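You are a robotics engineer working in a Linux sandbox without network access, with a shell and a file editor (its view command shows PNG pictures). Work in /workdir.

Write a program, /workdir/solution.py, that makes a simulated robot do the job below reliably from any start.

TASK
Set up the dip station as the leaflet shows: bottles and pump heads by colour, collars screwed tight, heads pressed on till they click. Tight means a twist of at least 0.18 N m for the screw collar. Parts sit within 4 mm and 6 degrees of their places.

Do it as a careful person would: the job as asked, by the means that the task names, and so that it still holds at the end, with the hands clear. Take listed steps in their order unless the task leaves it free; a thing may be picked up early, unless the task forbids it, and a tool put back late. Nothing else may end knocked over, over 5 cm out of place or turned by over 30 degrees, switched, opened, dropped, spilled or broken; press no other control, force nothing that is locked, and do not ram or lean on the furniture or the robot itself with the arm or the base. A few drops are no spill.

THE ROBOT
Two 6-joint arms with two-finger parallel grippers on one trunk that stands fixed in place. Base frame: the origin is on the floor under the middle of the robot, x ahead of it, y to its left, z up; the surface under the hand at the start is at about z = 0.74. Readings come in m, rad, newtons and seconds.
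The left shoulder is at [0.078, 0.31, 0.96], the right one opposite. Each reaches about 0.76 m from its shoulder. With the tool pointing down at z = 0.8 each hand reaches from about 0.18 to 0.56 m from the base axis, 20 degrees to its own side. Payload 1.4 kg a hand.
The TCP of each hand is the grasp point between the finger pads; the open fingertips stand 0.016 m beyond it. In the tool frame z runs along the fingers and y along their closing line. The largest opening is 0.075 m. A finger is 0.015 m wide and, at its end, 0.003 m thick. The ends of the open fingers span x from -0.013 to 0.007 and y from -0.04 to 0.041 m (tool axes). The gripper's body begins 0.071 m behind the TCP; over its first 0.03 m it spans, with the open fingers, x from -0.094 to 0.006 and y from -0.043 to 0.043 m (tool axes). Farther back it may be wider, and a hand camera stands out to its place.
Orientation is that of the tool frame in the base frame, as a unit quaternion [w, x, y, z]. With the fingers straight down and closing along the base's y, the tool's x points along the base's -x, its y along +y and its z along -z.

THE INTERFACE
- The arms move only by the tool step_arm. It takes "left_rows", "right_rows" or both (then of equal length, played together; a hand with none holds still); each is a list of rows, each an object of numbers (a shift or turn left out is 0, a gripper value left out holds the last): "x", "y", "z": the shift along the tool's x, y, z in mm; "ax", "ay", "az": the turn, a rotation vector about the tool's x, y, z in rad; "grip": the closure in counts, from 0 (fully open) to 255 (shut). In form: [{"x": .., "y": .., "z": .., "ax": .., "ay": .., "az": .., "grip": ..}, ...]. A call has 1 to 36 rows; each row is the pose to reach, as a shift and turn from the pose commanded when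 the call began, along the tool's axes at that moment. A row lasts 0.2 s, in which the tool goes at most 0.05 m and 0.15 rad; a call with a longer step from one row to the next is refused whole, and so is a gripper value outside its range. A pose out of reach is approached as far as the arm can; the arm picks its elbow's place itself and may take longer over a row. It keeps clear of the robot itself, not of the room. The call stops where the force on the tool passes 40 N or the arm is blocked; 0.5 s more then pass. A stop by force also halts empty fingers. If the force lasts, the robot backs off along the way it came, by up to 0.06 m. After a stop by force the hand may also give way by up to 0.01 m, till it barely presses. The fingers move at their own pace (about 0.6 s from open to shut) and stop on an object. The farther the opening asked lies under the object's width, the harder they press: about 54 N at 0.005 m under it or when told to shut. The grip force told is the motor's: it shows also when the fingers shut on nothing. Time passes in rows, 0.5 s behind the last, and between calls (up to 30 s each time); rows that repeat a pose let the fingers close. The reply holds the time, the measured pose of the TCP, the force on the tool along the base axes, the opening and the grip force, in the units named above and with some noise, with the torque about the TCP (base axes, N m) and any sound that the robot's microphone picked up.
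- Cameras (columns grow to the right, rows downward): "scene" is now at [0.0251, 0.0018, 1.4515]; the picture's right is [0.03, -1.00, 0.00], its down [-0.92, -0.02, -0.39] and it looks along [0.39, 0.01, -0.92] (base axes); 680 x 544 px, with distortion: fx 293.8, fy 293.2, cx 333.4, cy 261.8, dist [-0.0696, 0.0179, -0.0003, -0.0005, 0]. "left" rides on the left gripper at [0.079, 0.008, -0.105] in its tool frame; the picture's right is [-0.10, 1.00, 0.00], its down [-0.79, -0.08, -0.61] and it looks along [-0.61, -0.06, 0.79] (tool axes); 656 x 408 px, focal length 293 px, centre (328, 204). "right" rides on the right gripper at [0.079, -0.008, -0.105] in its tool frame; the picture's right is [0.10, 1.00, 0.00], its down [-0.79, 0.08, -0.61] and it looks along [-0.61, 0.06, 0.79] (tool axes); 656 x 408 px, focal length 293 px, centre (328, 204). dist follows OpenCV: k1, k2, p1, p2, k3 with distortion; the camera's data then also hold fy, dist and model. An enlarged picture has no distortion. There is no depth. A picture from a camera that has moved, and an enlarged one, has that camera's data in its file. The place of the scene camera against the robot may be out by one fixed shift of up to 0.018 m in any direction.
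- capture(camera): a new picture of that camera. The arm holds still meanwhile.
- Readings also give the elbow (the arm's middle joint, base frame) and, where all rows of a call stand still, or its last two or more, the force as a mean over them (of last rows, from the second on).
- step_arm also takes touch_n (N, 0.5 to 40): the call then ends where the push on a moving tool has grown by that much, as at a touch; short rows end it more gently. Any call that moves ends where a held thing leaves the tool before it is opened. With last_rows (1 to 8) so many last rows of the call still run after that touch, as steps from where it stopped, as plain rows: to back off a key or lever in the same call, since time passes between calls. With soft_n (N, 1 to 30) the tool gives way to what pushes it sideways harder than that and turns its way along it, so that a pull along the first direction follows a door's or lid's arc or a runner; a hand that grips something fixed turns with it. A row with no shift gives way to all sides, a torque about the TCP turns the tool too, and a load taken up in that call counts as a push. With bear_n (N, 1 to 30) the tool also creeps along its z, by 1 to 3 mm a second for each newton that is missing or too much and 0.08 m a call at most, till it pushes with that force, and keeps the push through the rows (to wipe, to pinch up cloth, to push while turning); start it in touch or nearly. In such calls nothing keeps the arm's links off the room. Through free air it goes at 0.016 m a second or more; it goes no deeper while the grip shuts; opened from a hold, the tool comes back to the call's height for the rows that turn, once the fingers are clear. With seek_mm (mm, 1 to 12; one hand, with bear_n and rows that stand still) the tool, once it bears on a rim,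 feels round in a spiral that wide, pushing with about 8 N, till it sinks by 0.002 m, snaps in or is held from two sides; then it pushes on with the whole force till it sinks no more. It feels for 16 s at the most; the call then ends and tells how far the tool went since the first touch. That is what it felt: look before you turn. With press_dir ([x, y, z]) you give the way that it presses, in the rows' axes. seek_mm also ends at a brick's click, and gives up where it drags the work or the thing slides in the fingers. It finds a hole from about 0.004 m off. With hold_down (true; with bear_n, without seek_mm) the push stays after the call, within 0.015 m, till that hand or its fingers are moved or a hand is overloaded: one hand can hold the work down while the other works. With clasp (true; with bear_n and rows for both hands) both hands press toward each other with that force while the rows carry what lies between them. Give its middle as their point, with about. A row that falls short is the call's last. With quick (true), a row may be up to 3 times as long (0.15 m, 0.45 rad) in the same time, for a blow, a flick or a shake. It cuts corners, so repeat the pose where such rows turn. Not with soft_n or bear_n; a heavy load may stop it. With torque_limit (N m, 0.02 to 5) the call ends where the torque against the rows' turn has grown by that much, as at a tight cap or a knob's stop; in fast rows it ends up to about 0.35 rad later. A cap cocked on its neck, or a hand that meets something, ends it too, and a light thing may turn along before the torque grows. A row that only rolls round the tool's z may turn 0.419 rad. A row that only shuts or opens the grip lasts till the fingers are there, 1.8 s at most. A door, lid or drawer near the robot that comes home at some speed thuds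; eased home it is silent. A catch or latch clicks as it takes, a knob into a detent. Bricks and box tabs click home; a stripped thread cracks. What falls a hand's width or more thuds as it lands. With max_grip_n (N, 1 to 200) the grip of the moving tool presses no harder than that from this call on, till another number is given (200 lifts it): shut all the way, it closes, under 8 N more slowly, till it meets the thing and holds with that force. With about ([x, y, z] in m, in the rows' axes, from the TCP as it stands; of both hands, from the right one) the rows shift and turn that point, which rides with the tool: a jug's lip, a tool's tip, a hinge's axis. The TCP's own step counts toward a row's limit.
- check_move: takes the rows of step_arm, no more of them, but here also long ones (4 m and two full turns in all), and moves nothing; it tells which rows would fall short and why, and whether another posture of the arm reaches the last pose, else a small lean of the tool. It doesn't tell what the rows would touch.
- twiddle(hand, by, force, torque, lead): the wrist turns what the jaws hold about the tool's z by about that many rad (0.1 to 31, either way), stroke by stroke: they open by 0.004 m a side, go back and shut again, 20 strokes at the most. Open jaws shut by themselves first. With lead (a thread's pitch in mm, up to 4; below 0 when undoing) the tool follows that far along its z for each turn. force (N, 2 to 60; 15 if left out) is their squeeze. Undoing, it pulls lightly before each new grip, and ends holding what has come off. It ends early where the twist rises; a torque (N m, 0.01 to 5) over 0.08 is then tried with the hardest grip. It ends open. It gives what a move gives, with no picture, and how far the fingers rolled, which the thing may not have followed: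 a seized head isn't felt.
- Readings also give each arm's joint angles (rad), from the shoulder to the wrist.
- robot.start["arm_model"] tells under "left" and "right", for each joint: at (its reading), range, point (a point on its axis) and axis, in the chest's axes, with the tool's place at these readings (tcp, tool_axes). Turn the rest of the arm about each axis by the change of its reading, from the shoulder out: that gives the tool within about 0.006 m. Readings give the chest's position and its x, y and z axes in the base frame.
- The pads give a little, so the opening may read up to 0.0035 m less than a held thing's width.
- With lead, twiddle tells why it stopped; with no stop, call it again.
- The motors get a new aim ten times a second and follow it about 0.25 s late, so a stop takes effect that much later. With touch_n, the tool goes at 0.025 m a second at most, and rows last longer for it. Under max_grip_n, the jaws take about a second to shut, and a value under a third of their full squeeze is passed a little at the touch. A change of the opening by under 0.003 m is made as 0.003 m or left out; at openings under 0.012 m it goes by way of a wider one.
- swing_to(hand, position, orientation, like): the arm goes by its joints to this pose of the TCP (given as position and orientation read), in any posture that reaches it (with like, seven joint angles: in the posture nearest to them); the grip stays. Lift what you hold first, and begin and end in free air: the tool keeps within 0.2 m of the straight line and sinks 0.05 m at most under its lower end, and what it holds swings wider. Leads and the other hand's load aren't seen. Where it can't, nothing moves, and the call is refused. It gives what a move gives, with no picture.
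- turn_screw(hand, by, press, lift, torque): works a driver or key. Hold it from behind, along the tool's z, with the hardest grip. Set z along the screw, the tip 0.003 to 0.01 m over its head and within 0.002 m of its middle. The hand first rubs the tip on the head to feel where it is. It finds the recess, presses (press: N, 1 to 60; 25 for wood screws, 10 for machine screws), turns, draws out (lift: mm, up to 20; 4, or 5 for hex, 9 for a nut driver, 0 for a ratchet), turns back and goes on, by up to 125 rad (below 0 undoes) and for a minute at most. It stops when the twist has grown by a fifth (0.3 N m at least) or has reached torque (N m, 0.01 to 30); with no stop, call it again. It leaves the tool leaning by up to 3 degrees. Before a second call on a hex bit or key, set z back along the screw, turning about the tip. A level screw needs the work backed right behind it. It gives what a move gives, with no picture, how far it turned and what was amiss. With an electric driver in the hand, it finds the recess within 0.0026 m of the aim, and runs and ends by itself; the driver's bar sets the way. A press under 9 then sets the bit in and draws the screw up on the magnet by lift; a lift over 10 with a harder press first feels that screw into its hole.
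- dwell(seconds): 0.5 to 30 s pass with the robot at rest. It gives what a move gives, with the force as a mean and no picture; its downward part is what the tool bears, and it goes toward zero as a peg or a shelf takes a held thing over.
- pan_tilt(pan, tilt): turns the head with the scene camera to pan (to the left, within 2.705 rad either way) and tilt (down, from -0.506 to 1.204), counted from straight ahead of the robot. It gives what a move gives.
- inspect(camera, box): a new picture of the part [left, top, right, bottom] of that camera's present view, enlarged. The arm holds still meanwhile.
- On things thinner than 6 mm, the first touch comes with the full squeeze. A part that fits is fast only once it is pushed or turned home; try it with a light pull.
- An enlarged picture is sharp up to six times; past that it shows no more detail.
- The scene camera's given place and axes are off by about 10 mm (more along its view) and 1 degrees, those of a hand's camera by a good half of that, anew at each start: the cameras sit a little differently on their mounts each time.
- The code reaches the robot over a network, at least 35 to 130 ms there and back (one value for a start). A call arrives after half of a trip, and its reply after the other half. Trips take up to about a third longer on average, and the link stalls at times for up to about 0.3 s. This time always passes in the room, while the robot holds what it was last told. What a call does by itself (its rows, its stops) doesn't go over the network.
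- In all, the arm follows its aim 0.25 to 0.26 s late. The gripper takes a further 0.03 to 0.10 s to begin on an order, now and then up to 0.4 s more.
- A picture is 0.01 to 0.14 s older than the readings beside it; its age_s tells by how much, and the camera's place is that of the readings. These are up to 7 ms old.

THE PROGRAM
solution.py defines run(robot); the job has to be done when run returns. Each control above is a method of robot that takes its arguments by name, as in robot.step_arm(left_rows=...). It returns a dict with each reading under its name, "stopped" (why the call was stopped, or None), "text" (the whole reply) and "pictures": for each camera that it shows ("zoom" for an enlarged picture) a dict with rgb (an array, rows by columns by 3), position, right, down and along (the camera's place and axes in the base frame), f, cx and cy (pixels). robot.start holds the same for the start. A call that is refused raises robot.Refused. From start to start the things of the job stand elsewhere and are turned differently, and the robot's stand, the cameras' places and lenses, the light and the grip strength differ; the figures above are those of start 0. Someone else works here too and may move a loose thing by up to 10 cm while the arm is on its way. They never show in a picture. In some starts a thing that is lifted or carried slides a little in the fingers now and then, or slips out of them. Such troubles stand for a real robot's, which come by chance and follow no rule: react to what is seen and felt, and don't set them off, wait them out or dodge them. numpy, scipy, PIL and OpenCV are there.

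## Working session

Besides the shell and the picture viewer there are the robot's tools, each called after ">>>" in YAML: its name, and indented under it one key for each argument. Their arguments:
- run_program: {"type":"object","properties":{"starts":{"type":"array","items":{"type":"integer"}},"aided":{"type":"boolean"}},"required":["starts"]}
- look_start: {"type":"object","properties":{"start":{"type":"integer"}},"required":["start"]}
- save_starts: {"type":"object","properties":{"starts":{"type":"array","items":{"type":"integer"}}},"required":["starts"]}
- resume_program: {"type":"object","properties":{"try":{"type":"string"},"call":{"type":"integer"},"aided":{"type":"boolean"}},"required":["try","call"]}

Start 0 reads:
clock: 0.0
left_position: [0.2719, 0.4424, 1.0178]
left_orientation: [-0.003, -0.004, 1.0, 0.002]
left_force: [0.0, -0.8, 0.0]
left_torque: [-0.03, 0.0, 0.02]
left_opening: 0.0751
left_gripper_force: 0.0
left_joint angles: [-0.504, 0.091, 0.0, 1.581, 1.473, 1.578, -0.496]
left_elbow: [0.099, 0.3209, 1.2232]
right_position: [0.2451, -0.4772, 1.0203]
right_orientation: [-0.004, 0.004, 1.0, -0.003]
right_force: [1.7, 0.0, -0.5]
right_torque: [-0.04, -0.01, 0.01]
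right_opening: 0.0751
right_gripper_force: 0.0
right_joint angles: [-0.654, 0.082, 0.0, 1.581, 1.482, 1.58, -0.646]
right_elbow: [0.093, -0.325, 1.2231]
chest position: [0.0002, 0.0001, 0.9599]
chest axes: [[1.0, -0.0002, 0.0], [0.0002, 1.0, 0.0], [0.0, 0.0, 1.0]]
head pan, tilt: [0.026, 1.169]
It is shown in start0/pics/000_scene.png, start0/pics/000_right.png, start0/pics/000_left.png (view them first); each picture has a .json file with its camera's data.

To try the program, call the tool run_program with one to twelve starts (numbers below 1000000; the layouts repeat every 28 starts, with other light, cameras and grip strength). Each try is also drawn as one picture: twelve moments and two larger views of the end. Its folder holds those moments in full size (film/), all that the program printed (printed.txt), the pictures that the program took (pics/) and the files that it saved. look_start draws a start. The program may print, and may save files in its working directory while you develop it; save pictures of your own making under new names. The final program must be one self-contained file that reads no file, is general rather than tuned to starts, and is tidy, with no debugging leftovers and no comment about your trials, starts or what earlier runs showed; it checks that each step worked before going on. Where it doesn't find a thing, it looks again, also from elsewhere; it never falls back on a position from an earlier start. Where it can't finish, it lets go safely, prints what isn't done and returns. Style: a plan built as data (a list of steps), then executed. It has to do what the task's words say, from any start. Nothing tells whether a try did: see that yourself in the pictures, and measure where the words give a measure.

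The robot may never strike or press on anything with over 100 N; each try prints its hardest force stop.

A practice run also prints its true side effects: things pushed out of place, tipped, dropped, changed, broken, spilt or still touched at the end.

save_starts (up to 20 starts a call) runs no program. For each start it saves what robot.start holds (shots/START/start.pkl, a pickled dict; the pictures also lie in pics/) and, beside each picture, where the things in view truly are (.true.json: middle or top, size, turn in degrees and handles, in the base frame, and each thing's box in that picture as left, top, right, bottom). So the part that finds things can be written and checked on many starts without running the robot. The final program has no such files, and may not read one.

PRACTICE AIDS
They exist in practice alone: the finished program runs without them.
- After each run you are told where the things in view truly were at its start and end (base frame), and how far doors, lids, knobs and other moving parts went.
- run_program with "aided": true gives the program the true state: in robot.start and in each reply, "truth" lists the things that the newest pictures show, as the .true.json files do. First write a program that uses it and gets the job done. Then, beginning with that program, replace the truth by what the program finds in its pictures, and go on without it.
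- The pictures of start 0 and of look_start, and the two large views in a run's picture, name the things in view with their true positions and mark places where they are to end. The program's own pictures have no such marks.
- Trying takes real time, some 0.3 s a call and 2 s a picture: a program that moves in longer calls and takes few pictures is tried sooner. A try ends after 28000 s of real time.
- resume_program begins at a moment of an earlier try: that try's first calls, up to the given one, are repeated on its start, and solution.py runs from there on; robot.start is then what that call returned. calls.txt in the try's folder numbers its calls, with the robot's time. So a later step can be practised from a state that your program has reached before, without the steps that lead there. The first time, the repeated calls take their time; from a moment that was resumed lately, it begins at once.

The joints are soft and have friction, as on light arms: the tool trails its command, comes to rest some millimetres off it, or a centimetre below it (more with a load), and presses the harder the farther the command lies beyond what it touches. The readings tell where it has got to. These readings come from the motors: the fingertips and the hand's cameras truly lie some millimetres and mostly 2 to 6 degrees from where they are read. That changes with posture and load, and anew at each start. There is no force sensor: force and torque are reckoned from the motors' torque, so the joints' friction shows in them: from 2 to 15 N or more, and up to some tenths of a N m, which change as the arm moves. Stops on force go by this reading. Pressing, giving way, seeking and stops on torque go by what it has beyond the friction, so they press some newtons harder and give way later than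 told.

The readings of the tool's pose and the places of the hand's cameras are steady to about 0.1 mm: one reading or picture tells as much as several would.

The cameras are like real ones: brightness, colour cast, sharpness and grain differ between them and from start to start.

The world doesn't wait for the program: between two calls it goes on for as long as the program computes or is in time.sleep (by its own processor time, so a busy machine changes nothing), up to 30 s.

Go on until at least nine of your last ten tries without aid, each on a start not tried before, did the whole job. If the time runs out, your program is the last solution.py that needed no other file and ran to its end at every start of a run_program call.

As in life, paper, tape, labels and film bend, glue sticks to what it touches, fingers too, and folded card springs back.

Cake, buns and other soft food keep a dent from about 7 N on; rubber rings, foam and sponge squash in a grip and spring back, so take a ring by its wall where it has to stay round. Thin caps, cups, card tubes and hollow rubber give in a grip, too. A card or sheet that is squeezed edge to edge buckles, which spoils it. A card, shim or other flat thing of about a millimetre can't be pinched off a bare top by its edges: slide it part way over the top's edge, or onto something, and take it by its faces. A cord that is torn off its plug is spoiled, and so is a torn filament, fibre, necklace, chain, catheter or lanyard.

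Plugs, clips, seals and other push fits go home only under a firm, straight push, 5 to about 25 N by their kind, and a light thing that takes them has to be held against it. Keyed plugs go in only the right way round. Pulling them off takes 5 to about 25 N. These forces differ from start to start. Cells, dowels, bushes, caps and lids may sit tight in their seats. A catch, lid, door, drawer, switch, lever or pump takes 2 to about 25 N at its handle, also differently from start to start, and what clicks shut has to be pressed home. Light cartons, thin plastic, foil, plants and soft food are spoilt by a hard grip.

```bash
cd /workdir; ls -laR . | head -50; cat start0/pics/*.json; nproc; free -g; python3 -V; python3 -c "import cv2, scipy, numpy; print(cv2.__version__, scipy.__version__, numpy.__version__)"
```

```text
.:
total 16
drwxr-xr-x  4 agent agent 4096 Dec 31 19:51 .
drwxr-xr-x 22 root  root  4096 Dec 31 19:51 ..
drwxr-xr-x  2 agent agent 4096 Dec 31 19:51 pics
drwxr-xr-x  3 agent agent 4096 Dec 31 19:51 start0

./pics:
total 8
drwxr-xr-x 2 agent agent 4096 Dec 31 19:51 .
drwxr-xr-x 4 agent agent 4096 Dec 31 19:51 ..

./start0:
total 12
drwxr-xr-x 3 agent agent 4096 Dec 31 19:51 .
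drwxr-xr-x 4 agent agent 4096 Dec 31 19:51 ..
drwxr-xr-x 2 agent agent 4096 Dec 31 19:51 pics

./start0/pics:
total 1104
drwxr-xr-x 2 agent agent   4096 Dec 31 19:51 .
drwxr-xr-x 3 agent agent   4096 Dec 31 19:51 ..
-rw-r--r-- 1 agent agent    196 Jan  1  1970 000_left.json
-rw-r--r-- 1 agent agent 365197 Jan  1  1970 000_left.png
-rw-r--r-- 1 agent agent    197 Jan  1  1970 000_right.json
-rw-r--r-- 1 agent agent 314956 Jan  1  1970 000_right.png
-rw-r--r-- 1 agent agent    275 Jan  1  1970 000_scene.json
-rw-r--r-- 1 agent agent 422057 Jan  1  1970 000_scene.png
{"position": [0.1925, 0.4485, 1.1235], "right": [0.0892, 0.996, 0.0025], "down": [0.7922, -0.0725, 0.606], "along": [0.6037, -0.052, -0.7955], "f": 293.0, "cx": 328.0, "cy": 204.0, "age_s": 0.052}{"position": [0.168, -0.4841, 1.1263], "right": [-0.0893, 0.996, -0.0048], "down": [0.7937, 0.074, 0.6039], "along": [0.6018, 0.0501, -0.7971], "f": 293.0, "cx": 328.0, "cy": 204.0, "age_s": 0.022}{"position": [0.0251, 0.0018, 1.4515], "right": [0.0261, -0.9997, 0.0], "down": [-0.92, -0.024, -0.3913], "along": [0.3911, 0.0102, -0.9203], "f": 293.8, "cx": 333.4, "cy": 261.8, "fy": 293.2, "dist": [-0.0696, 0.0179, -0.0003, -0.0005, 0], "model": "radial", "age_s": 0.028}2
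               total        used        free      shared  buff/cache   available
Mem:               3           0           3           0           0           3
Swap:              0           0           0
Python 3.13.15
4.12.0 1.16.1 2.3.5
```

View /workdir/start0/pics/000_scene.png

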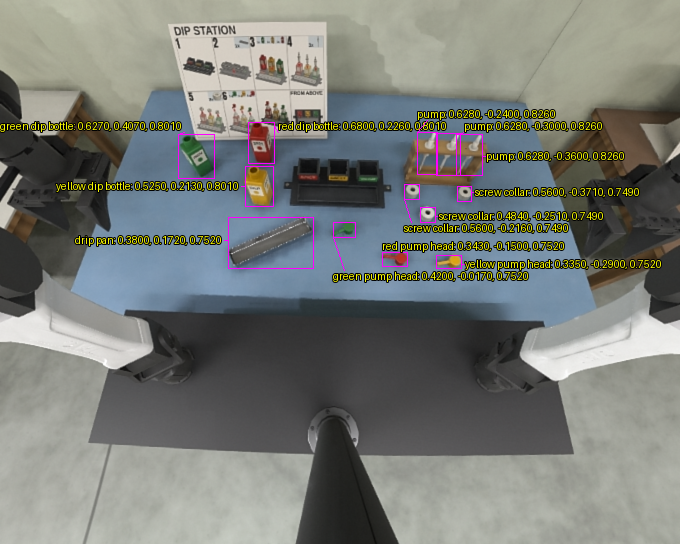

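View /workdir/start0/pics/000_right.png

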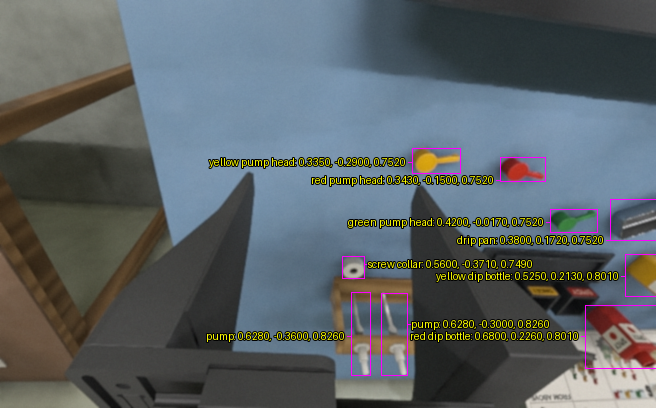

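View /workdir/start0/pics/000_left.png

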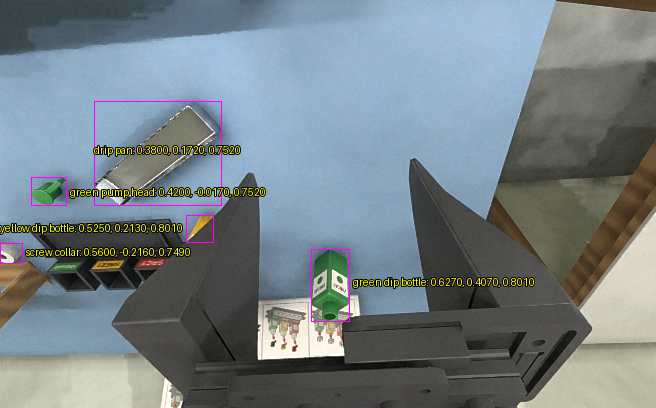

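```bash
cd /workdir; cat > solution.py <<'E'
import numpy as np, pickle
from PIL import Image
def run(robot):
    s=robot.start
    print(s.keys())
    print(s['text'])
    print(s['arm_model'])
    print(s.get('truth'))
    for k,v in s.items():
        if k not in('pictures','text','arm_model','truth'): print(k,v)
    print({k:{a:b for a,b in v.items() if a!='rgb'} for k,v in s['pictures'].items()})
    print([a for a in dir(robot) if not a.startswith('__')])
    for box in ([165,15,335,145],[170,30,255,90],[245,30,330,90],[175,85,260,140],[245,85,330,140],[275,140,400,220],[395,120,500,230],[220,205,330,280],[330,215,475,280],[170,115,290,215]):
        r=robot.inspect(camera='scene',box=box)
        print(r['text'])
        print({k:{a:(b if a!='rgb' else b.shape) for a,b in v.items()} for k,v in r['pictures'].items()})
E
```

```text
(no output)
```

>>> run_program:
  starts: [0]
  aided: true

```text
start 0: the program ran to its end; ended at 1 s after 10 calls; force stops 0; side effects: none; picture: runs/001_start0/film.png
truly, at the start (base frame, m): drip pan middle [0.38, 0.172, 0.752], turned -61.0 degrees; red dip bottle middle [0.68, 0.226, 0.801], turned -93.0 degrees; pump middle [0.628, -0.24, 0.826], turned -90.0 degrees; yellow dip bottle middle [0.525, 0.213, 0.801], turned -97.0 degrees; pump middle [0.628, -0.3, 0.826], turned -90.0 degrees; green dip bottle middle [0.627, 0.407, 0.801], turned -46.0 degrees; pump middle [0.628, -0.36, 0.826], turned -90.0 degrees; screw collar middle [0.56, -0.216, 0.749], turned -94.0 degrees; red pump head middle [0.343, -0.15, 0.752], turned 172.0 degrees; screw collar middle [0.484, -0.251, 0.749], turned -95.0 degrees; yellow pump head middle [0.335, -0.29, 0.752], turned -168.0 degrees; screw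 collar middle [0.56, -0.371, 0.749], turned -85.0 degrees; green pump head middle [0.42, -0.017, 0.752], turned -151.0 degrees
truly, at the end (base frame, m): drip pan middle [0.38, 0.172, 0.752], turned -61.0 degrees; red dip bottle middle [0.68, 0.226, 0.801], turned -93.0 degrees; pump middle [0.628, -0.24, 0.826], turned -90.0 degrees; yellow dip bottle middle [0.525, 0.213, 0.801], turned -97.0 degrees; pump middle [0.628, -0.3, 0.826], turned -90.0 degrees; green dip bottle middle [0.627, 0.407, 0.801], turned -46.0 degrees; pump middle [0.628, -0.36, 0.826], turned -90.0 degrees; screw collar middle [0.56, -0.216, 0.749], turned -94.0 degrees; red pump head middle [0.343, -0.15, 0.752], turned 172.0 degrees; screw collar middle [0.484, -0.251, 0.749], turned -95.0 degrees; yellow pump head middle [0.335, -0.29, 0.752], turned -168.0 degrees; screw collar middle [0.56, -0.371, 0.749], turned -85.0 degrees; green pump head middle [0.42, -0.017, 0.752], turned -151.0 degrees
es; it has an f, cx and cy of its own
{'zoom': {'position': array([0.0251, 0.0018, 1.4515]), 'right': array([ 0.0263, -0.9997,  0.    ]), 'down': array([-0.92  , -0.0242, -0.3913]), 'along': array([ 0.3911,  0.0103, -0.9203]), 'f': 2249.7, 'cx': 706.0, 'cy': 1875.4, 'age_s': 0.025, 'rgb': (545, 680, 3)}}
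7.54 times; it has an f, cx and cy of its own
{'zoom': {'position': array([0.0251, 0.0018, 1.4515]), 'right': array([ 0.0263, -0.9997,  0.    ]), 'down': array([-0.92  , -0.0242, -0.3913]), 'along': array([ 0.3911,  0.0103, -0.9203]), 'f': 2213.9, 'cx': 1241.7, 'cy': 1434.3, 'age_s': 0.028, 'rgb': (545, 680, 3)}}
7.77 times; it has an f, cx and cy of its own
{'zoom': {'position': array([0.0251, 0.0018, 1.4515]), 'right': array([ 0.0263, -0.9997,  0.    ]), 'down': array([-0.92  , -0.0242, -0.3913]), 'along': array([ 0.3911,  0.0103, -0.9203]), 'f': 2281.9, 'cx': 706.4, 'cy': 1460.3, 'age_s': 0.031, 'rgb': (545, 680, 3)}}
5.36 times; it has an f, cx and cy of its own
{'zoom': {'position': array([0.0251, 0.0018, 1.4515]), 'right': array([ 0.0263, -0.9997,  0.    ]), 'down': array([-0.92  , -0.0242, -0.3913]), 'along': array([ 0.3911,  0.0103, -0.9203]), 'f': 1574.4, 'cx': 317.4, 'cy': 717.0, 'age_s': 0.035, 'rgb': (545, 680, 3)}}
4.73 times; it has an f, cx and cy of its own
{'zoom': {'position': array([0.0251, 0.0018, 1.4515]), 'right': array([ 0.0263, -0.9997,  0.    ]), 'down': array([-0.92  , -0.0242, -0.3913]), 'along': array([ 0.3911,  0.0103, -0.9203]), 'f': 1389.1, 'cx': -214.9, 'cy': 696.4, 'age_s': 0.038, 'rgb': (545, 680, 3)}}
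6.10 times; it has an f, cx and cy of its own
{'zoom': {'position': array([0.0251, 0.0018, 1.4515]), 'right': array([ 0.0263, -0.9997,  0.    ]), 'down': array([-0.92  , -0.0242, -0.3913]), 'along': array([ 0.3911,  0.0103, -0.9203]), 'f': 1793.6, 'cx': 700.7, 'cy': 392.1, 'age_s': 0.031, 'rgb': (545, 680, 3)}}
4.61 times; it has an f, cx and cy of its own
{'zoom': {'position': array([0.0251, 0.0018, 1.4515]), 'right': array([ 0.0263, -0.9997,  0.    ]), 'down': array([-0.92  , -0.0242, -0.3913]), 'along': array([ 0.3911,  0.0103, -0.9203]), 'f': 1353.7, 'cx': 15.6, 'cy': 339.8, 'age_s': 0.034, 'rgb': (545, 680, 3)}}
5.18 times; it has an f, cx and cy of its own
{'zoom': {'position': array([0.0251, 0.0018, 1.4515]), 'right': array([ 0.0263, -0.9997,  0.    ]), 'down': array([-0.92  , -0.0242, -0.3913]), 'along': array([ 0.3911,  0.0103, -0.9203]), 'f': 1521.5, 'cx': 890.7, 'cy': 788.8, 'age_s': 0.038, 'rgb': (545, 680, 3)}}
```

>>> save_starts:
  starts: [0,1,2,3,4,5,6,7,8,9,10,11,12,13]

```text
shots/0: start.pkl, pics/000_scene.true.json, pics/000_right.true.json, pics/000_left.true.json
shots/1: start.pkl, pics/000_scene.true.json, pics/000_right.true.json, pics/000_left.true.json
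shots/2: start.pkl, pics/000_scene.true.json, pics/000_right.true.json, pics/000_left.true.json
shots/3: start.pkl, pics/000_scene.true.json, pics/000_right.true.json, pics/000_left.true.json
shots/4: start.pkl, pics/000_scene.true.json, pics/000_right.true.json, pics/000_left.true.json
shots/5: start.pkl, pics/000_scene.true.json, pics/000_right.true.json, pics/000_left.true.json
shots/6: start.pkl, pics/000_scene.true.json, pics/000_right.true.json, pics/000_left.true.json
shots/7: start.pkl, pics/000_scene.true.json, pics/000_right.true.json, pics/000_left.true.json
shots/8: start.pkl, pics/000_scene.true.json, pics/000_right.true.json, pics/000_left.true.json
shots/9: start.pkl, pics/000_scene.true.json, pics/000_right.true.json, pics/000_left.true.json
shots/10: start.pkl, pics/000_scene.true.json, pics/000_right.true.json, pics/000_left.true.json
shots/11: start.pkl, pics/000_scene.true.json, pics/000_right.true.json, pics/000_left.true.json
shots/12: start.pkl, pics/000_scene.true.json, pics/000_right.true.json, pics/000_left.true.json
shots/13: start.pkl, pics/000_scene.true.json, pics/000_right.true.json, pics/000_left.true.json
```

```bash
cd /workdir; ls -R runs/001_start0 shots/0; head -c 7000 runs/001_start0/printed.txt; cat shots/0/pics/000_scene.true.json
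```

```text
runs/001_start0:
calls.txt
film
film.png
pics
printed.txt
solution.py

runs/001_start0/film:
00_0s.png
01_0s.png
02_0s.png
03_0s.png
04_0s.png
05_0s.png
06_1s.png
07_1s.png
08_1s.png
09_1s.png
10_1s.png
11_1s.png

runs/001_start0/pics:
000_left.json
000_left.png
000_right.json
000_right.png
000_scene.json
000_scene.png
001_zoom.json
001_zoom.png
002_zoom.json
002_zoom.png
003_zoom.json
003_zoom.png
004_zoom.json
004_zoom.png
005_zoom.json
005_zoom.png
006_zoom.json
006_zoom.png
007_zoom.json
007_zoom.png
008_zoom.json
008_zoom.png
009_zoom.json
009_zoom.png
010_zoom.json
010_zoom.png

shots/0:
pics
start.pkl

shots/0/pics:
000_left.json
000_left.png
000_left.true.json
000_right.json
000_right.png
000_right.true.json
000_scene.json
000_scene.png
000_scene.true.json
dict_keys(['stopped', 'text', 'clock', 'left_position', 'left_orientation', 'left_force', 'left_torque', 'left_opening', 'left_gripper_force', 'left_joint angles', 'left_elbow', 'right_position', 'right_orientation', 'right_force', 'right_torque', 'right_opening', 'right_gripper_force', 'right_joint angles', 'right_elbow', 'chest position', 'chest axes', 'head pan, tilt', 'truth', 'pictures', 'arm_model'])
clock: 0.0
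left_position: [0.2719, 0.4424, 1.0178]
left_orientation: [-0.003, -0.004, 1.0, 0.002]
left_force: [0.0, -0.8, 0.0]
left_torque: [-0.03, 0.0, 0.02]
left_opening: 0.0751
left_gripper_force: 0.0
left_joint angles: [-0.504, 0.091, 0.0, 1.581, 1.473, 1.578, -0.496]
left_elbow: [0.099, 0.3209, 1.2232]
right_position: [0.2451, -0.4772, 1.0203]
right_orientation: [-0.004, 0.004, 1.0, -0.003]
right_force: [1.7, 0.0, -0.5]
right_torque: [-0.04, -0.01, 0.01]
right_opening: 0.0751
right_gripper_force: 0.0
right_joint angles: [-0.654, 0.082, 0.0, 1.581, 1.482, 1.58, -0.646]
right_elbow: [0.093, -0.325, 1.2231]
chest position: [0.0002, 0.0001, 0.9599]
chest axes: [[1.0, -0.0002, 0.0], [0.0002, 1.0, 0.0], [0.0, 0.0, 1.0]]
head pan, tilt: [0.026, 1.169]
{'left': {'at': [-0.5051, 0.09076, 0.0, 1.58092, 1.47306, 1.57725, -0.4962], 'range': [[-2.58309, 3.01942], [-1.53589, 2.05949], [0.0, 0.0], [0.03491, 3.05433], [-1.53589, 1.53589], [0.03491, 3.10669], [-2.05949, 2.05949]], 'point': [[0.06, 0.3, -0.0409], [0.0775, 0.3097, 0.0], [0.0775, 0.3097, 0.0], [0.0984, 0.3212, 0.2629], [0.3171, 0.4421, 0.2979], [0.3514, 0.4611, 0.2238], [0.3166, 0.4422, 0.1886]], 'axis': [[0.0, 0.0, -1.0], [-0.4839, 0.8751, 0.0], [0.0, 0.0, 0.0], [-0.4839, 0.8751, 0.0], [-0.4839, 0.8751, 0.0], [0.8751, 0.4839, -0.0031], [0.0059, -0.0042, 1.0]], 'slides': [False, False, False, False, False, False, False], 'tcp': [0.2719, 0.4423, 0.0579], 'tool_axes': [[-0.9999, -0.0089, 0.0058], [-0.0089, 1.0, 0.0042], [-0.0059, 0.0042, -1.0]]}, 'right': {'at': [-0.65397, 0.08151, 0.0, 1.58179, 1.48213, 1.57987, -0.6463], 'range': [[-2.58309, 3.01942], [-1.53589, 2.05949], [0.0, 0.0], [0.03491, 3.05433], [-1.53589, 1.53589], [0.03491, 3.10669], [-2.05949, 2.05949]], 'point': [[0.06, -0.3, -0.0409], [0.0759, -0.3121, 0.0], [0.0759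, -0.3121, 0.0], [0.0929, -0.3252, 0.2631], [0.2909, -0.477, 0.3002], [0.3221, -0.5009, 0.2261], [0.2904, -0.477, 0.1909]], 'axis': [[0.0, 0.0, 1.0], [0.6084, 0.7937, 0.0], [0.0, 0.0, 0.0], [0.6084, 0.7937, 0.0], [0.6084, 0.7937, 0.0], [-0.7936, 0.6084, 0.0038], [-0.0085, -0.0049, -1.0]], 'slides': [False, False, False, False, False, False, False], 'tcp': [0.2453, -0.4773, 0.0603], 'tool_axes': [[-0.9999, 0.0077, 0.0085], [0.0076, 1.0, -0.0049], [-0.0085, -0.0049, -1.0]]}}
[{'name': 'drip pan', 'centre': [0.38, 0.172, 0.752], 'size': [0.22, 0.05, 0.024], 'yaw': -61.0, 'tilt': 0, 'foot_top_z': [0.74, 0.764]}, {'name': 'red dip bottle', 'centre': [0.68, 0.226, 0.801], 'size': [0.048, 0.048, 0.122], 'yaw': -93.0, 'tilt': 0, 'foot_top_z': [0.74, 0.862]}, {'name': 'pump', 'centre': [0.628, -0.24, 0.826], 'size': [0.026, 0.026, 0.152], 'yaw': -90.0, 'tilt': 0, 'foot_top_z': [0.75, 0.902]}, {'name': 'yellow dip bottle', 'centre': [0.525, 0.213, 0.801], 'size': [0.048, 0.048, 0.122], 'yaw': -97.0, 'tilt': 0, 'foot_top_z': [0.74, 0.862]}, {'name': 'pump', 'centre': [0.628, -0.3, 0.826], 'size': [0.026, 0.026, 0.152], 'yaw': -90.0, 'tilt': 0, 'foot_top_z': [0.75, 0.902]}, {'name': 'green dip bottle', 'centre': [0.627, 0.407, 0.801], 'size': [0.048, 0.048, 0.122], 'yaw': -46.0, 'tilt': 0, 'foot_top_z': [0.74, 0.862]}, {'name': 'pump', 'centre': [0.628, -0.36, 0.826], 'size': [0.026, 0.026, 0.152], 'yaw': -90.0, 'tilt': 0, 'foot_top_z': [0.75, 0.902]}, {'name': 'screw collar', 'centre': [0.56, -0.216, 0.749], 'size': [0.038, 0.036, 0.018], 'yaw': -94.0, 'tilt': 0, 'foot_top_z': [0.74, 0.758]}, {'name': 'red pump head', 'centre': [0.343, -0.15, 0.752], 'size': [0.03, 0.063, 0.024], 'yaw': 172.0, 'tilt': 0, 'foot_top_z': [0.74, 0.764]}, {'name': 'screw collar', 'centre': [0.484, -0.251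, 0.749], 'size': [0.038, 0.036, 0.018], 'yaw': -95.0, 'tilt': 0, 'foot_top_z': [0.74, 0.758]}, {'name': 'yellow pump head', 'centre': [0.335, -0.29, 0.752], 'size': [0.03, 0.063, 0.024], 'yaw': -168.0, 'tilt': 0, 'foot_top_z': [0.74, 0.764]}, {'name': 'screw collar', 'centre': [0.56, -0.371, 0.749], 'size': [0.038, 0.036, 0.018], 'yaw': -85.0, 'tilt': 0, 'foot_top_z': [0.74, 0.758]}, {'name': 'green pump head', 'centre': [0.42, -0.017, 0.752], 'size': [0.03, 0.063, 0.024], 'yaw': -151.0, 'tilt': 0, 'foot_top_z': [0.74, 0.764]}]
stopped None
clock 0.0
left_position [0.2719, 0.4424, 1.0178]
left_orientation [-0.003, -0.004, 1.0, 0.002]
left_force [0.0, -0.8, 0.0]
left_torque [-0.03, 0.0, 0.02]
left_opening 0.0751
left_gripper_force 0.0
left_joint angles [-0.504, 0.091, 0.0, 1.581, 1.473, 1.578, -0.496]
left_elbow [0.099, 0.3209, 1.2232]
right_position [0.2451, -0.4772, 1.0203]
right_orientation [-0.004, 0.004, 1.0, -0.003]
right_force [1.7, 0.0, -0.5]
right_torque [-0.04, -0.01, 0.01]
right_opening 0.0751
right_gripper_force 0.0
right_joint angles [-0.654, 0.082, 0.0, 1.581, 1.482, 1.58, -0.646]
right_elbow [0.093, -0.325, 1.2231]
chest position [0.0002, 0.0001, 0.9599]
chest axes [[1.0, -0.0002, 0.0], [0.0002, 1.0, 0.0], [0.0, 0.0, 1.0]]
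head pan, tilt [0.026, 1.169]
{'scene': {'position': array([0.0251, 0.0018, 1.4515]), 'right': array([ 0.0261, -0.9997,  0.    ]), 'down': array([-0.92  , -0.024 , -0.3913]), 'along': array([ 0.3911,  0.0102, -0.9203]), 'f': 293.8, 'cx': 333.4, 'cy': 261.8, 'fy': 293.2, 'dist': array([-0.0696,  0.0179, -0.0003, -0.0005,  0.    ]), 'model': 'radial', 'age_s': 0.028}, 'right': {'position': array([ 0.168 , -0.4841,  1.1263]), 'right': array([-0.0893,  0.996 , -0.0048]), 'down': array([0.7937, 0.074 , 0.6039]), 'along': array([ 0.6018,  0.0501, -0.7971]), 'f': 293.0, 'cx': 328.0, 'cy': 204.0, 'age_s': 0.022}, 'left': {'position': array([0.1925, 0.4485, 1.1235]), 'right': array([0.0892, 0.996 , 0.0025]), 'down': array([ 0.7922, -0.0725,  0.606 ]), 'along': array([ 0.6037, -0.052 , -0.7955]), 'f': 293.0, 'cx': 328.0, 'cy': 204.0, 'age_s': 0.052}}
['Refused', '_answer', '_n', 'start']
3.78 times; it has an f, cx and cy of its own
{'zoom': {'position': array([0.0251, 0.0018, 1.4515]), 'right': array([ 0.0263, -0.9997,  0.    ]), 'down': array([-0.92  , -0.0242, -0.3913]), 'along': array([ 0.3911,  0.0103, -0.9203]), 'f': 1110.3, 'cx': 673.2, 'cy': 990.6, 'age_s': 0.051, 'rgb': (545, 680, 3)}}
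7.41 times; it has an f, cx and cy of its own
{'zoom': {'position': array([0.0251, 0.0018, 1.4515]), 'right': array([ 0.0263, -0.9997,  0.    ]), 'down': array([-0.92  , -0.0242, -0.3913]), 'along': array([ 0.3911,  0.0103, -0.9203]), 'f': 2177.2, 'cx': 1276.3, 'cy': 1835.1, 'age_s': 0.021, 'rgb': (545, 680, 3)}}
7.66 times; it has an f, cx and cy of its own
{'zoom': {'position': array([0.0251, 0.0018, 1.4515]), 'right': array([ 0.0263, -0.9997,  0.    ]), 'down': array([-0.92  , -0.0242, -0.3913]), 'along': a{"time_s": 0.0, "things": [{"name": "drip pan", "centre": [0.38, 0.172, 0.752], "size": [0.22, 0.05, 0.024], "yaw": -61.0, "tilt": 0, "foot_top_z": [0.74, 0.764], "box": [228, 217, 313, 268]}, {"name": "red dip bottle", "centre": [0.68, 0.226, 0.801], "size": [0.048, 0.048, 0.122], "yaw": -93.0, "tilt": 0, "foot_top_z": [0.74, 0.862], "box": [248, 122, 274, 163]}, {"name": "pump", "centre": [0.628, -0.24, 0.826], "size": [0.026, 0.026, 0.152], "yaw": -90.0, "tilt": 0, "foot_top_z": [0.75, 0.902], "box": [417, 132, 437, 174]}, {"name": "yellow dip bottle", "centre": [0.525, 0.213, 0.801], "size": [0.048, 0.048, 0.122], "yaw": -97.0, "tilt": 0, "foot_top_z": [0.74, 0.862], "box": [245, 166, 273, 206]}, {"name": "pump", "centre": [0.628, -0.3, 0.826], "size": [0.026, 0.026, 0.152], "yaw": -90.0, "tilt": 0, "foot_top_z": [0.75, 0.902], "box": [436, 133, 460, 175]}, {"name": "green dip bottle", "centre": [0.627, 0.407, 0.801], "size": [0.048, 0.048, 0.122], "yaw": -46.0, "tilt": 0, "foot_top_z": [0.74, 0.862], "box": [178, 134, 214, 178]}, {"name": "pump", "centre": [0.628, -0.36, 0.826], "size": [0.026, 0.026, 0.152], "yaw": -90.0, "tilt": 0, "foot_top_z": [0.75, 0.902], "box": [456, 134, 482, 175]}, {"name": "screw collar", "centre": [0.56, -0.216, 0.749], "size": [0.038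, 0.036, 0.018], "yaw": -94.0, "tilt": 0, "foot_top_z": [0.74, 0.758], "box": [404, 184, 419, 199]}, {"name": "red pump head", "centre": [0.343, -0.15, 0.752], "size": [0.03, 0.063, 0.024], "yaw": 172.0, "tilt": 0, "foot_top_z": [0.74, 0.764], "box": [382, 252, 407, 266]}, {"name": "screw collar", "centre": [0.484, -0.251, 0.749], "size": [0.038, 0.036, 0.018], "yaw": -95.0, "tilt": 0, "foot_top_z": [0.74, 0.758], "box": [420, 207, 435, 222]}, {"name": "yellow pump head", "centre": [0.335, -0.29, 0.752], "size": [0.03, 0.063, 0.024], "yaw": -168.0, "tilt": 0, "foot_top_z": [0.74, 0.764], "box": [436, 255, 461, 268]}, {"name": "screw collar", "centre": [0.56, -0.371, 0.749], "size": [0.038, 0.036, 0.018], "yaw": -85.0, "tilt": 0, "foot_top_z": [0.74, 0.758], "box": [457, 186, 471, 201]}, {"name": "green pump head", "centre": [0.42, -0.017, 0.752], "size": [0.03, 0.063, 0.024], "yaw": -151.0, "tilt": 0, "foot_top_z": [0.74, 0.764], "box": [333, 222, 355, 237]}]}
```

View /workdir/runs/001_start0/film.png

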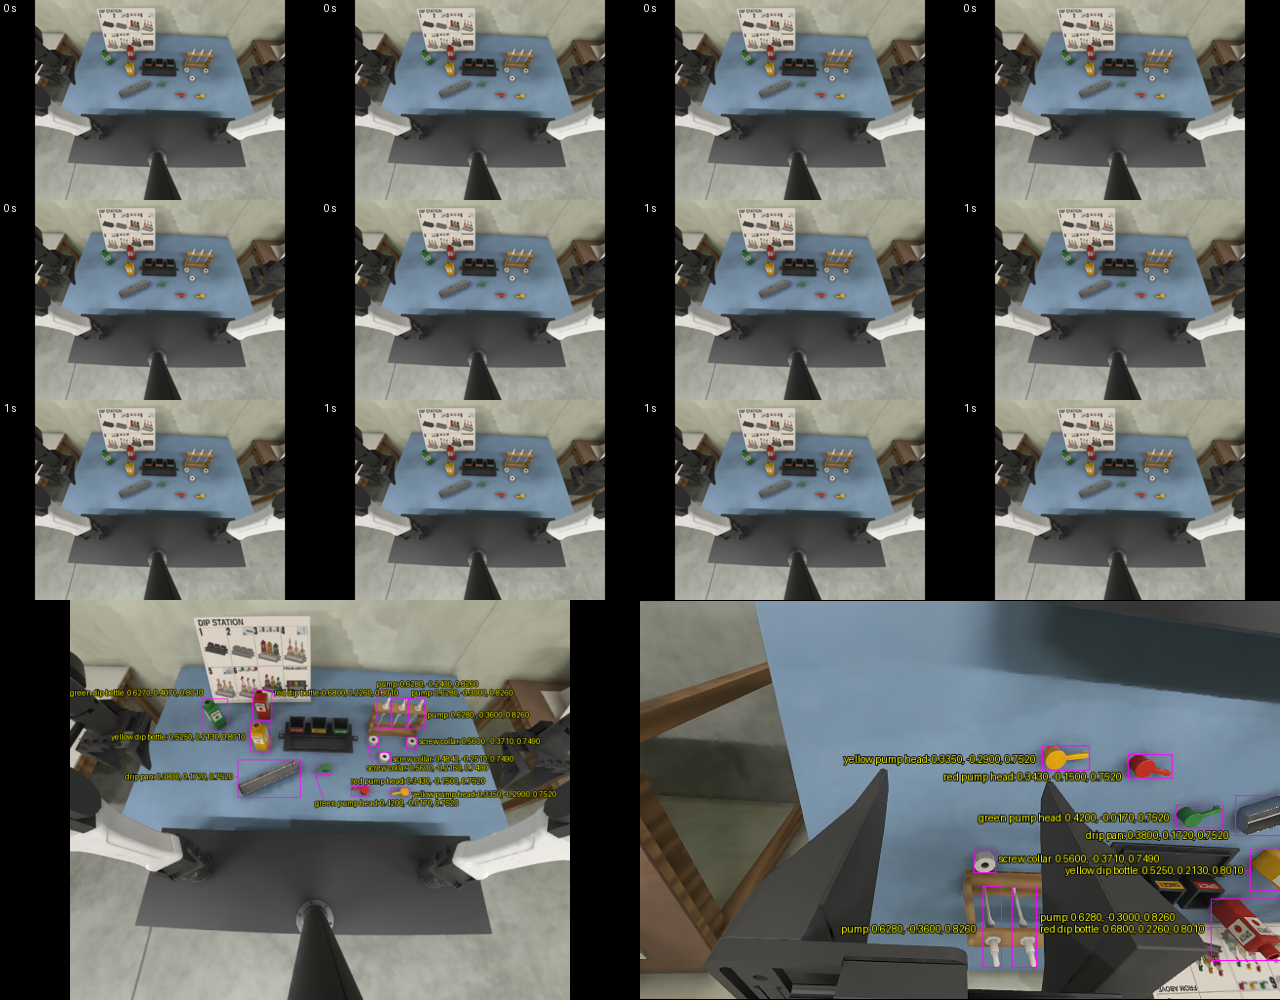

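View /workdir/runs/001_start0/pics/001_zoom.png

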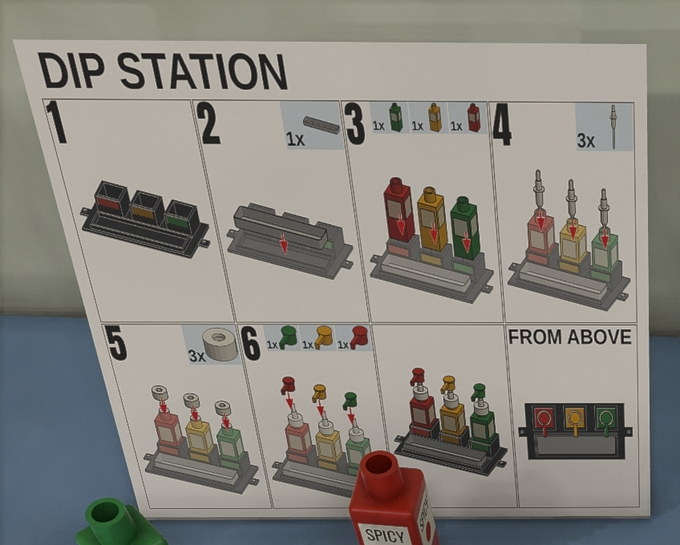

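```bash
cd /workdir; mkdir -p tools view; cat > tools/mont.py <<'E'
import sys
from PIL import Image, ImageDraw
def mont(out, files, cols=2, scale=1.0, label=True):
    ims=[Image.open(f).convert('RGB') for f in files]
    ims=[i.resize((int(i.width*scale),int(i.height*scale)),Image.LANCZOS) for i in ims]
    w=max(i.width for i in ims);h=max(i.height for i in ims)
    rows=(len(ims)+cols-1)//cols
    M=Image.new('RGB',(w*cols,h*rows))
    d=ImageDraw.Draw(M)
    for k,i in enumerate(ims):
        M.paste(i,((k%cols)*w,(k//cols)*h))
        if label: d.text(((k%cols)*w+3,(k//cols)*h+3),'/'.join(files[k].split('/')[-3:]).replace('/pics',''),fill=(255,255,0))
    M.save(out)
if __name__=='__main__':
    mont(sys.argv[1],sys.argv[4:],int(sys.argv[2]),float(sys.argv[3]))
E
python3 tools/mont.py view/a.png 2 1 runs/001_start0/pics/00{2,3,4,5}_zoom.png; python3 tools/mont.py view/b.png 2 1 runs/001_start0/pics/00{6,7,8,9}_zoom.png
```

```text
(no output)
```

View /workdir/view/a.png

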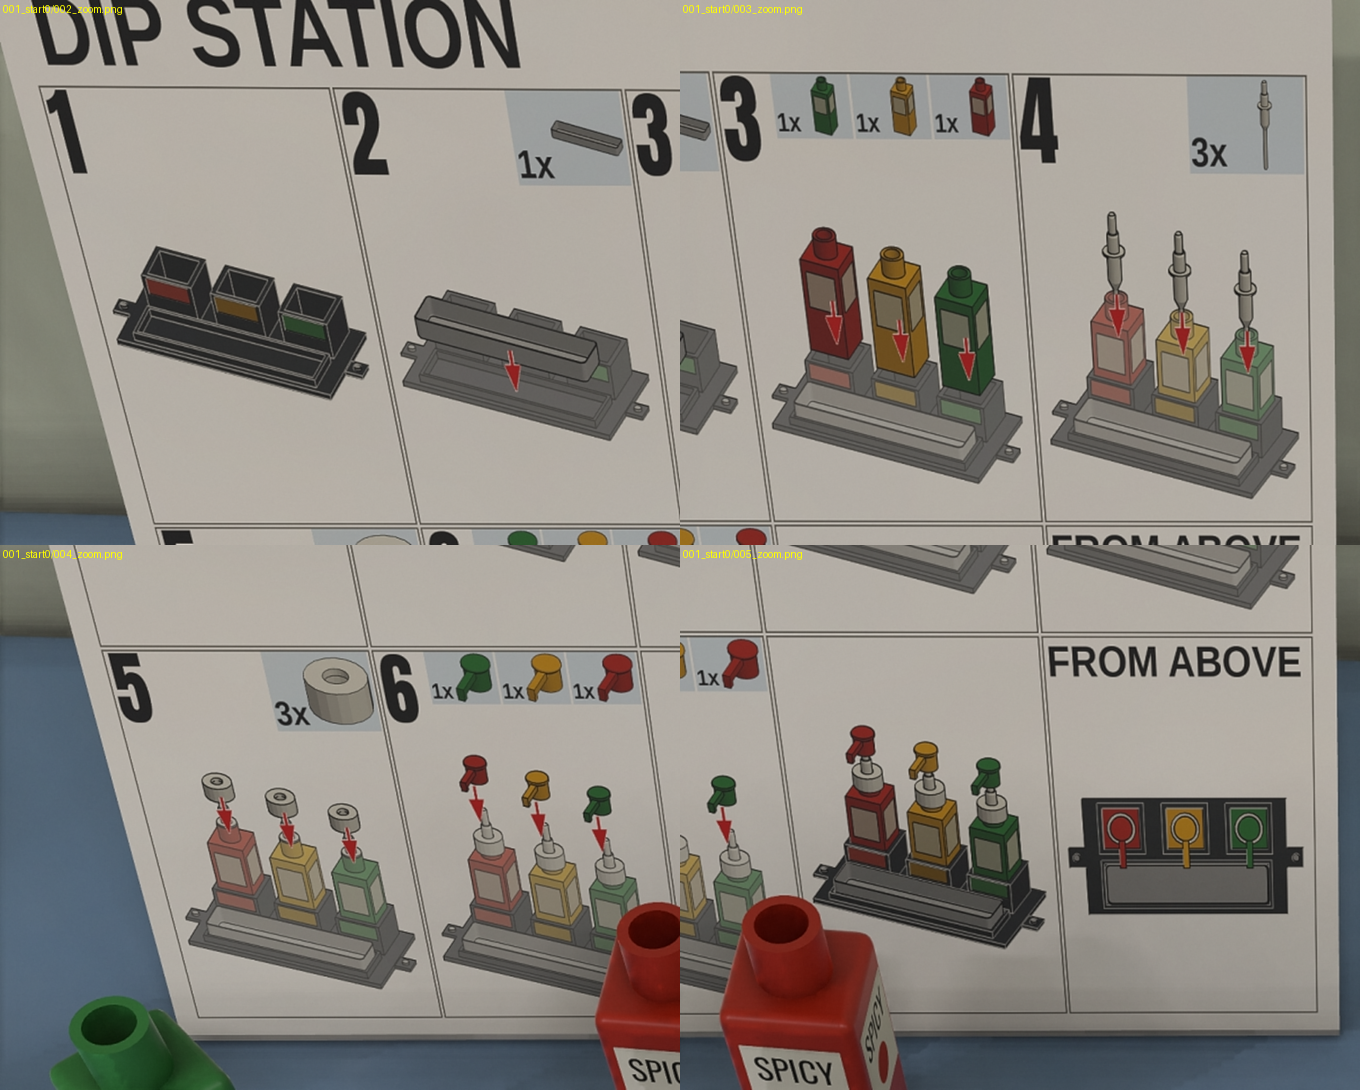

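View /workdir/view/b.png

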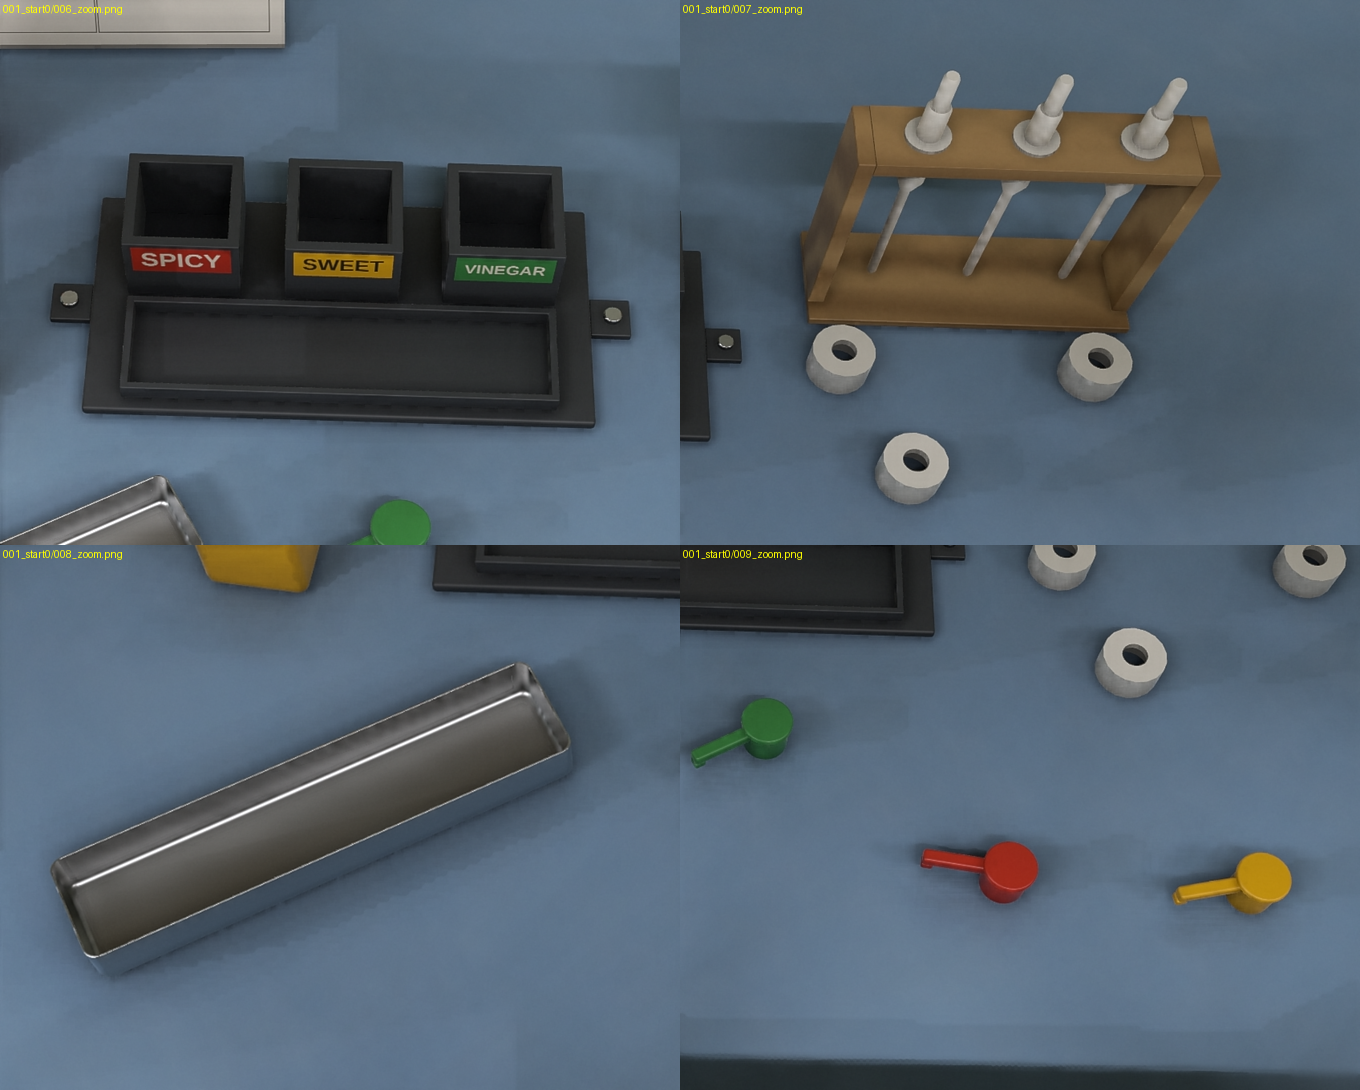

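```bash
cd /workdir; cat > /tmp/a.py <<'E'
import json,pickle,numpy as np
from PIL import Image
M=Image.new('RGB',(1500,1650))
for s in range(14):
    im=Image.open(f'shots/{s}/pics/000_scene.png').crop((90,0,590,330))
    M.paste(im,((s%3)*500,(s//3)*330))
    t=json.load(open(f'shots/{s}/pics/000_scene.true.json'))['things']
    st=pickle.load(open(f'shots/{s}/start.pkl','rb'))
    print(s,st['head pan, tilt'],st['pictures']['scene']['position'],st['chest position'],st['left_position'],st['right_position'])
    print('   ','; '.join(f"{x['name'].replace(' dip','').replace('pump head','head').replace('screw ','')} {x['centre'][0]:.3f} {x['centre'][1]:.3f} {x['yaw']:.0f}" for x in t))
    print('   ',{(x['name'].split()[-1],tuple(x['size']),tuple(x['foot_top_z'])) for x in t})
M.save('view/a.png')
E
python3 /tmp/a.py
```

```text
0 [0.026, 1.169] [0.0251 0.0018 1.4515] [0.0002, 0.0001, 0.9599] [0.2719, 0.4424, 1.0178] [0.2451, -0.4772, 1.0203]
    drip pan 0.380 0.172 -61; red bottle 0.680 0.226 -93; pump 0.628 -0.240 -90; yellow bottle 0.525 0.213 -97; pump 0.628 -0.300 -90; green bottle 0.627 0.407 -46; pump 0.628 -0.360 -90; collar 0.560 -0.216 -94; red head 0.343 -0.150 172; collar 0.484 -0.251 -95; yellow head 0.335 -0.290 -168; collar 0.560 -0.371 -85; green head 0.420 -0.017 -151
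    {('collar', (0.038, 0.036, 0.018), (0.74, 0.758)), ('head', (0.03, 0.063, 0.024), (0.74, 0.764)), ('pan', (0.22, 0.05, 0.024), (0.74, 0.764)), ('pump', (0.026, 0.026, 0.152), (0.75, 0.902)), ('bottle', (0.048, 0.048, 0.122), (0.74, 0.862))}Traceback (most recent call last):
  File "/tmp/a.py", line 9, in <module>
    print(s,st['head pan, tilt'],st['pictures']['scene']['position'],st['chest position'],st['left_position'],st['right_position'])
            ~~^^^^^^^^^^^^^^^^^^
KeyError: 'head pan, tilt'
```

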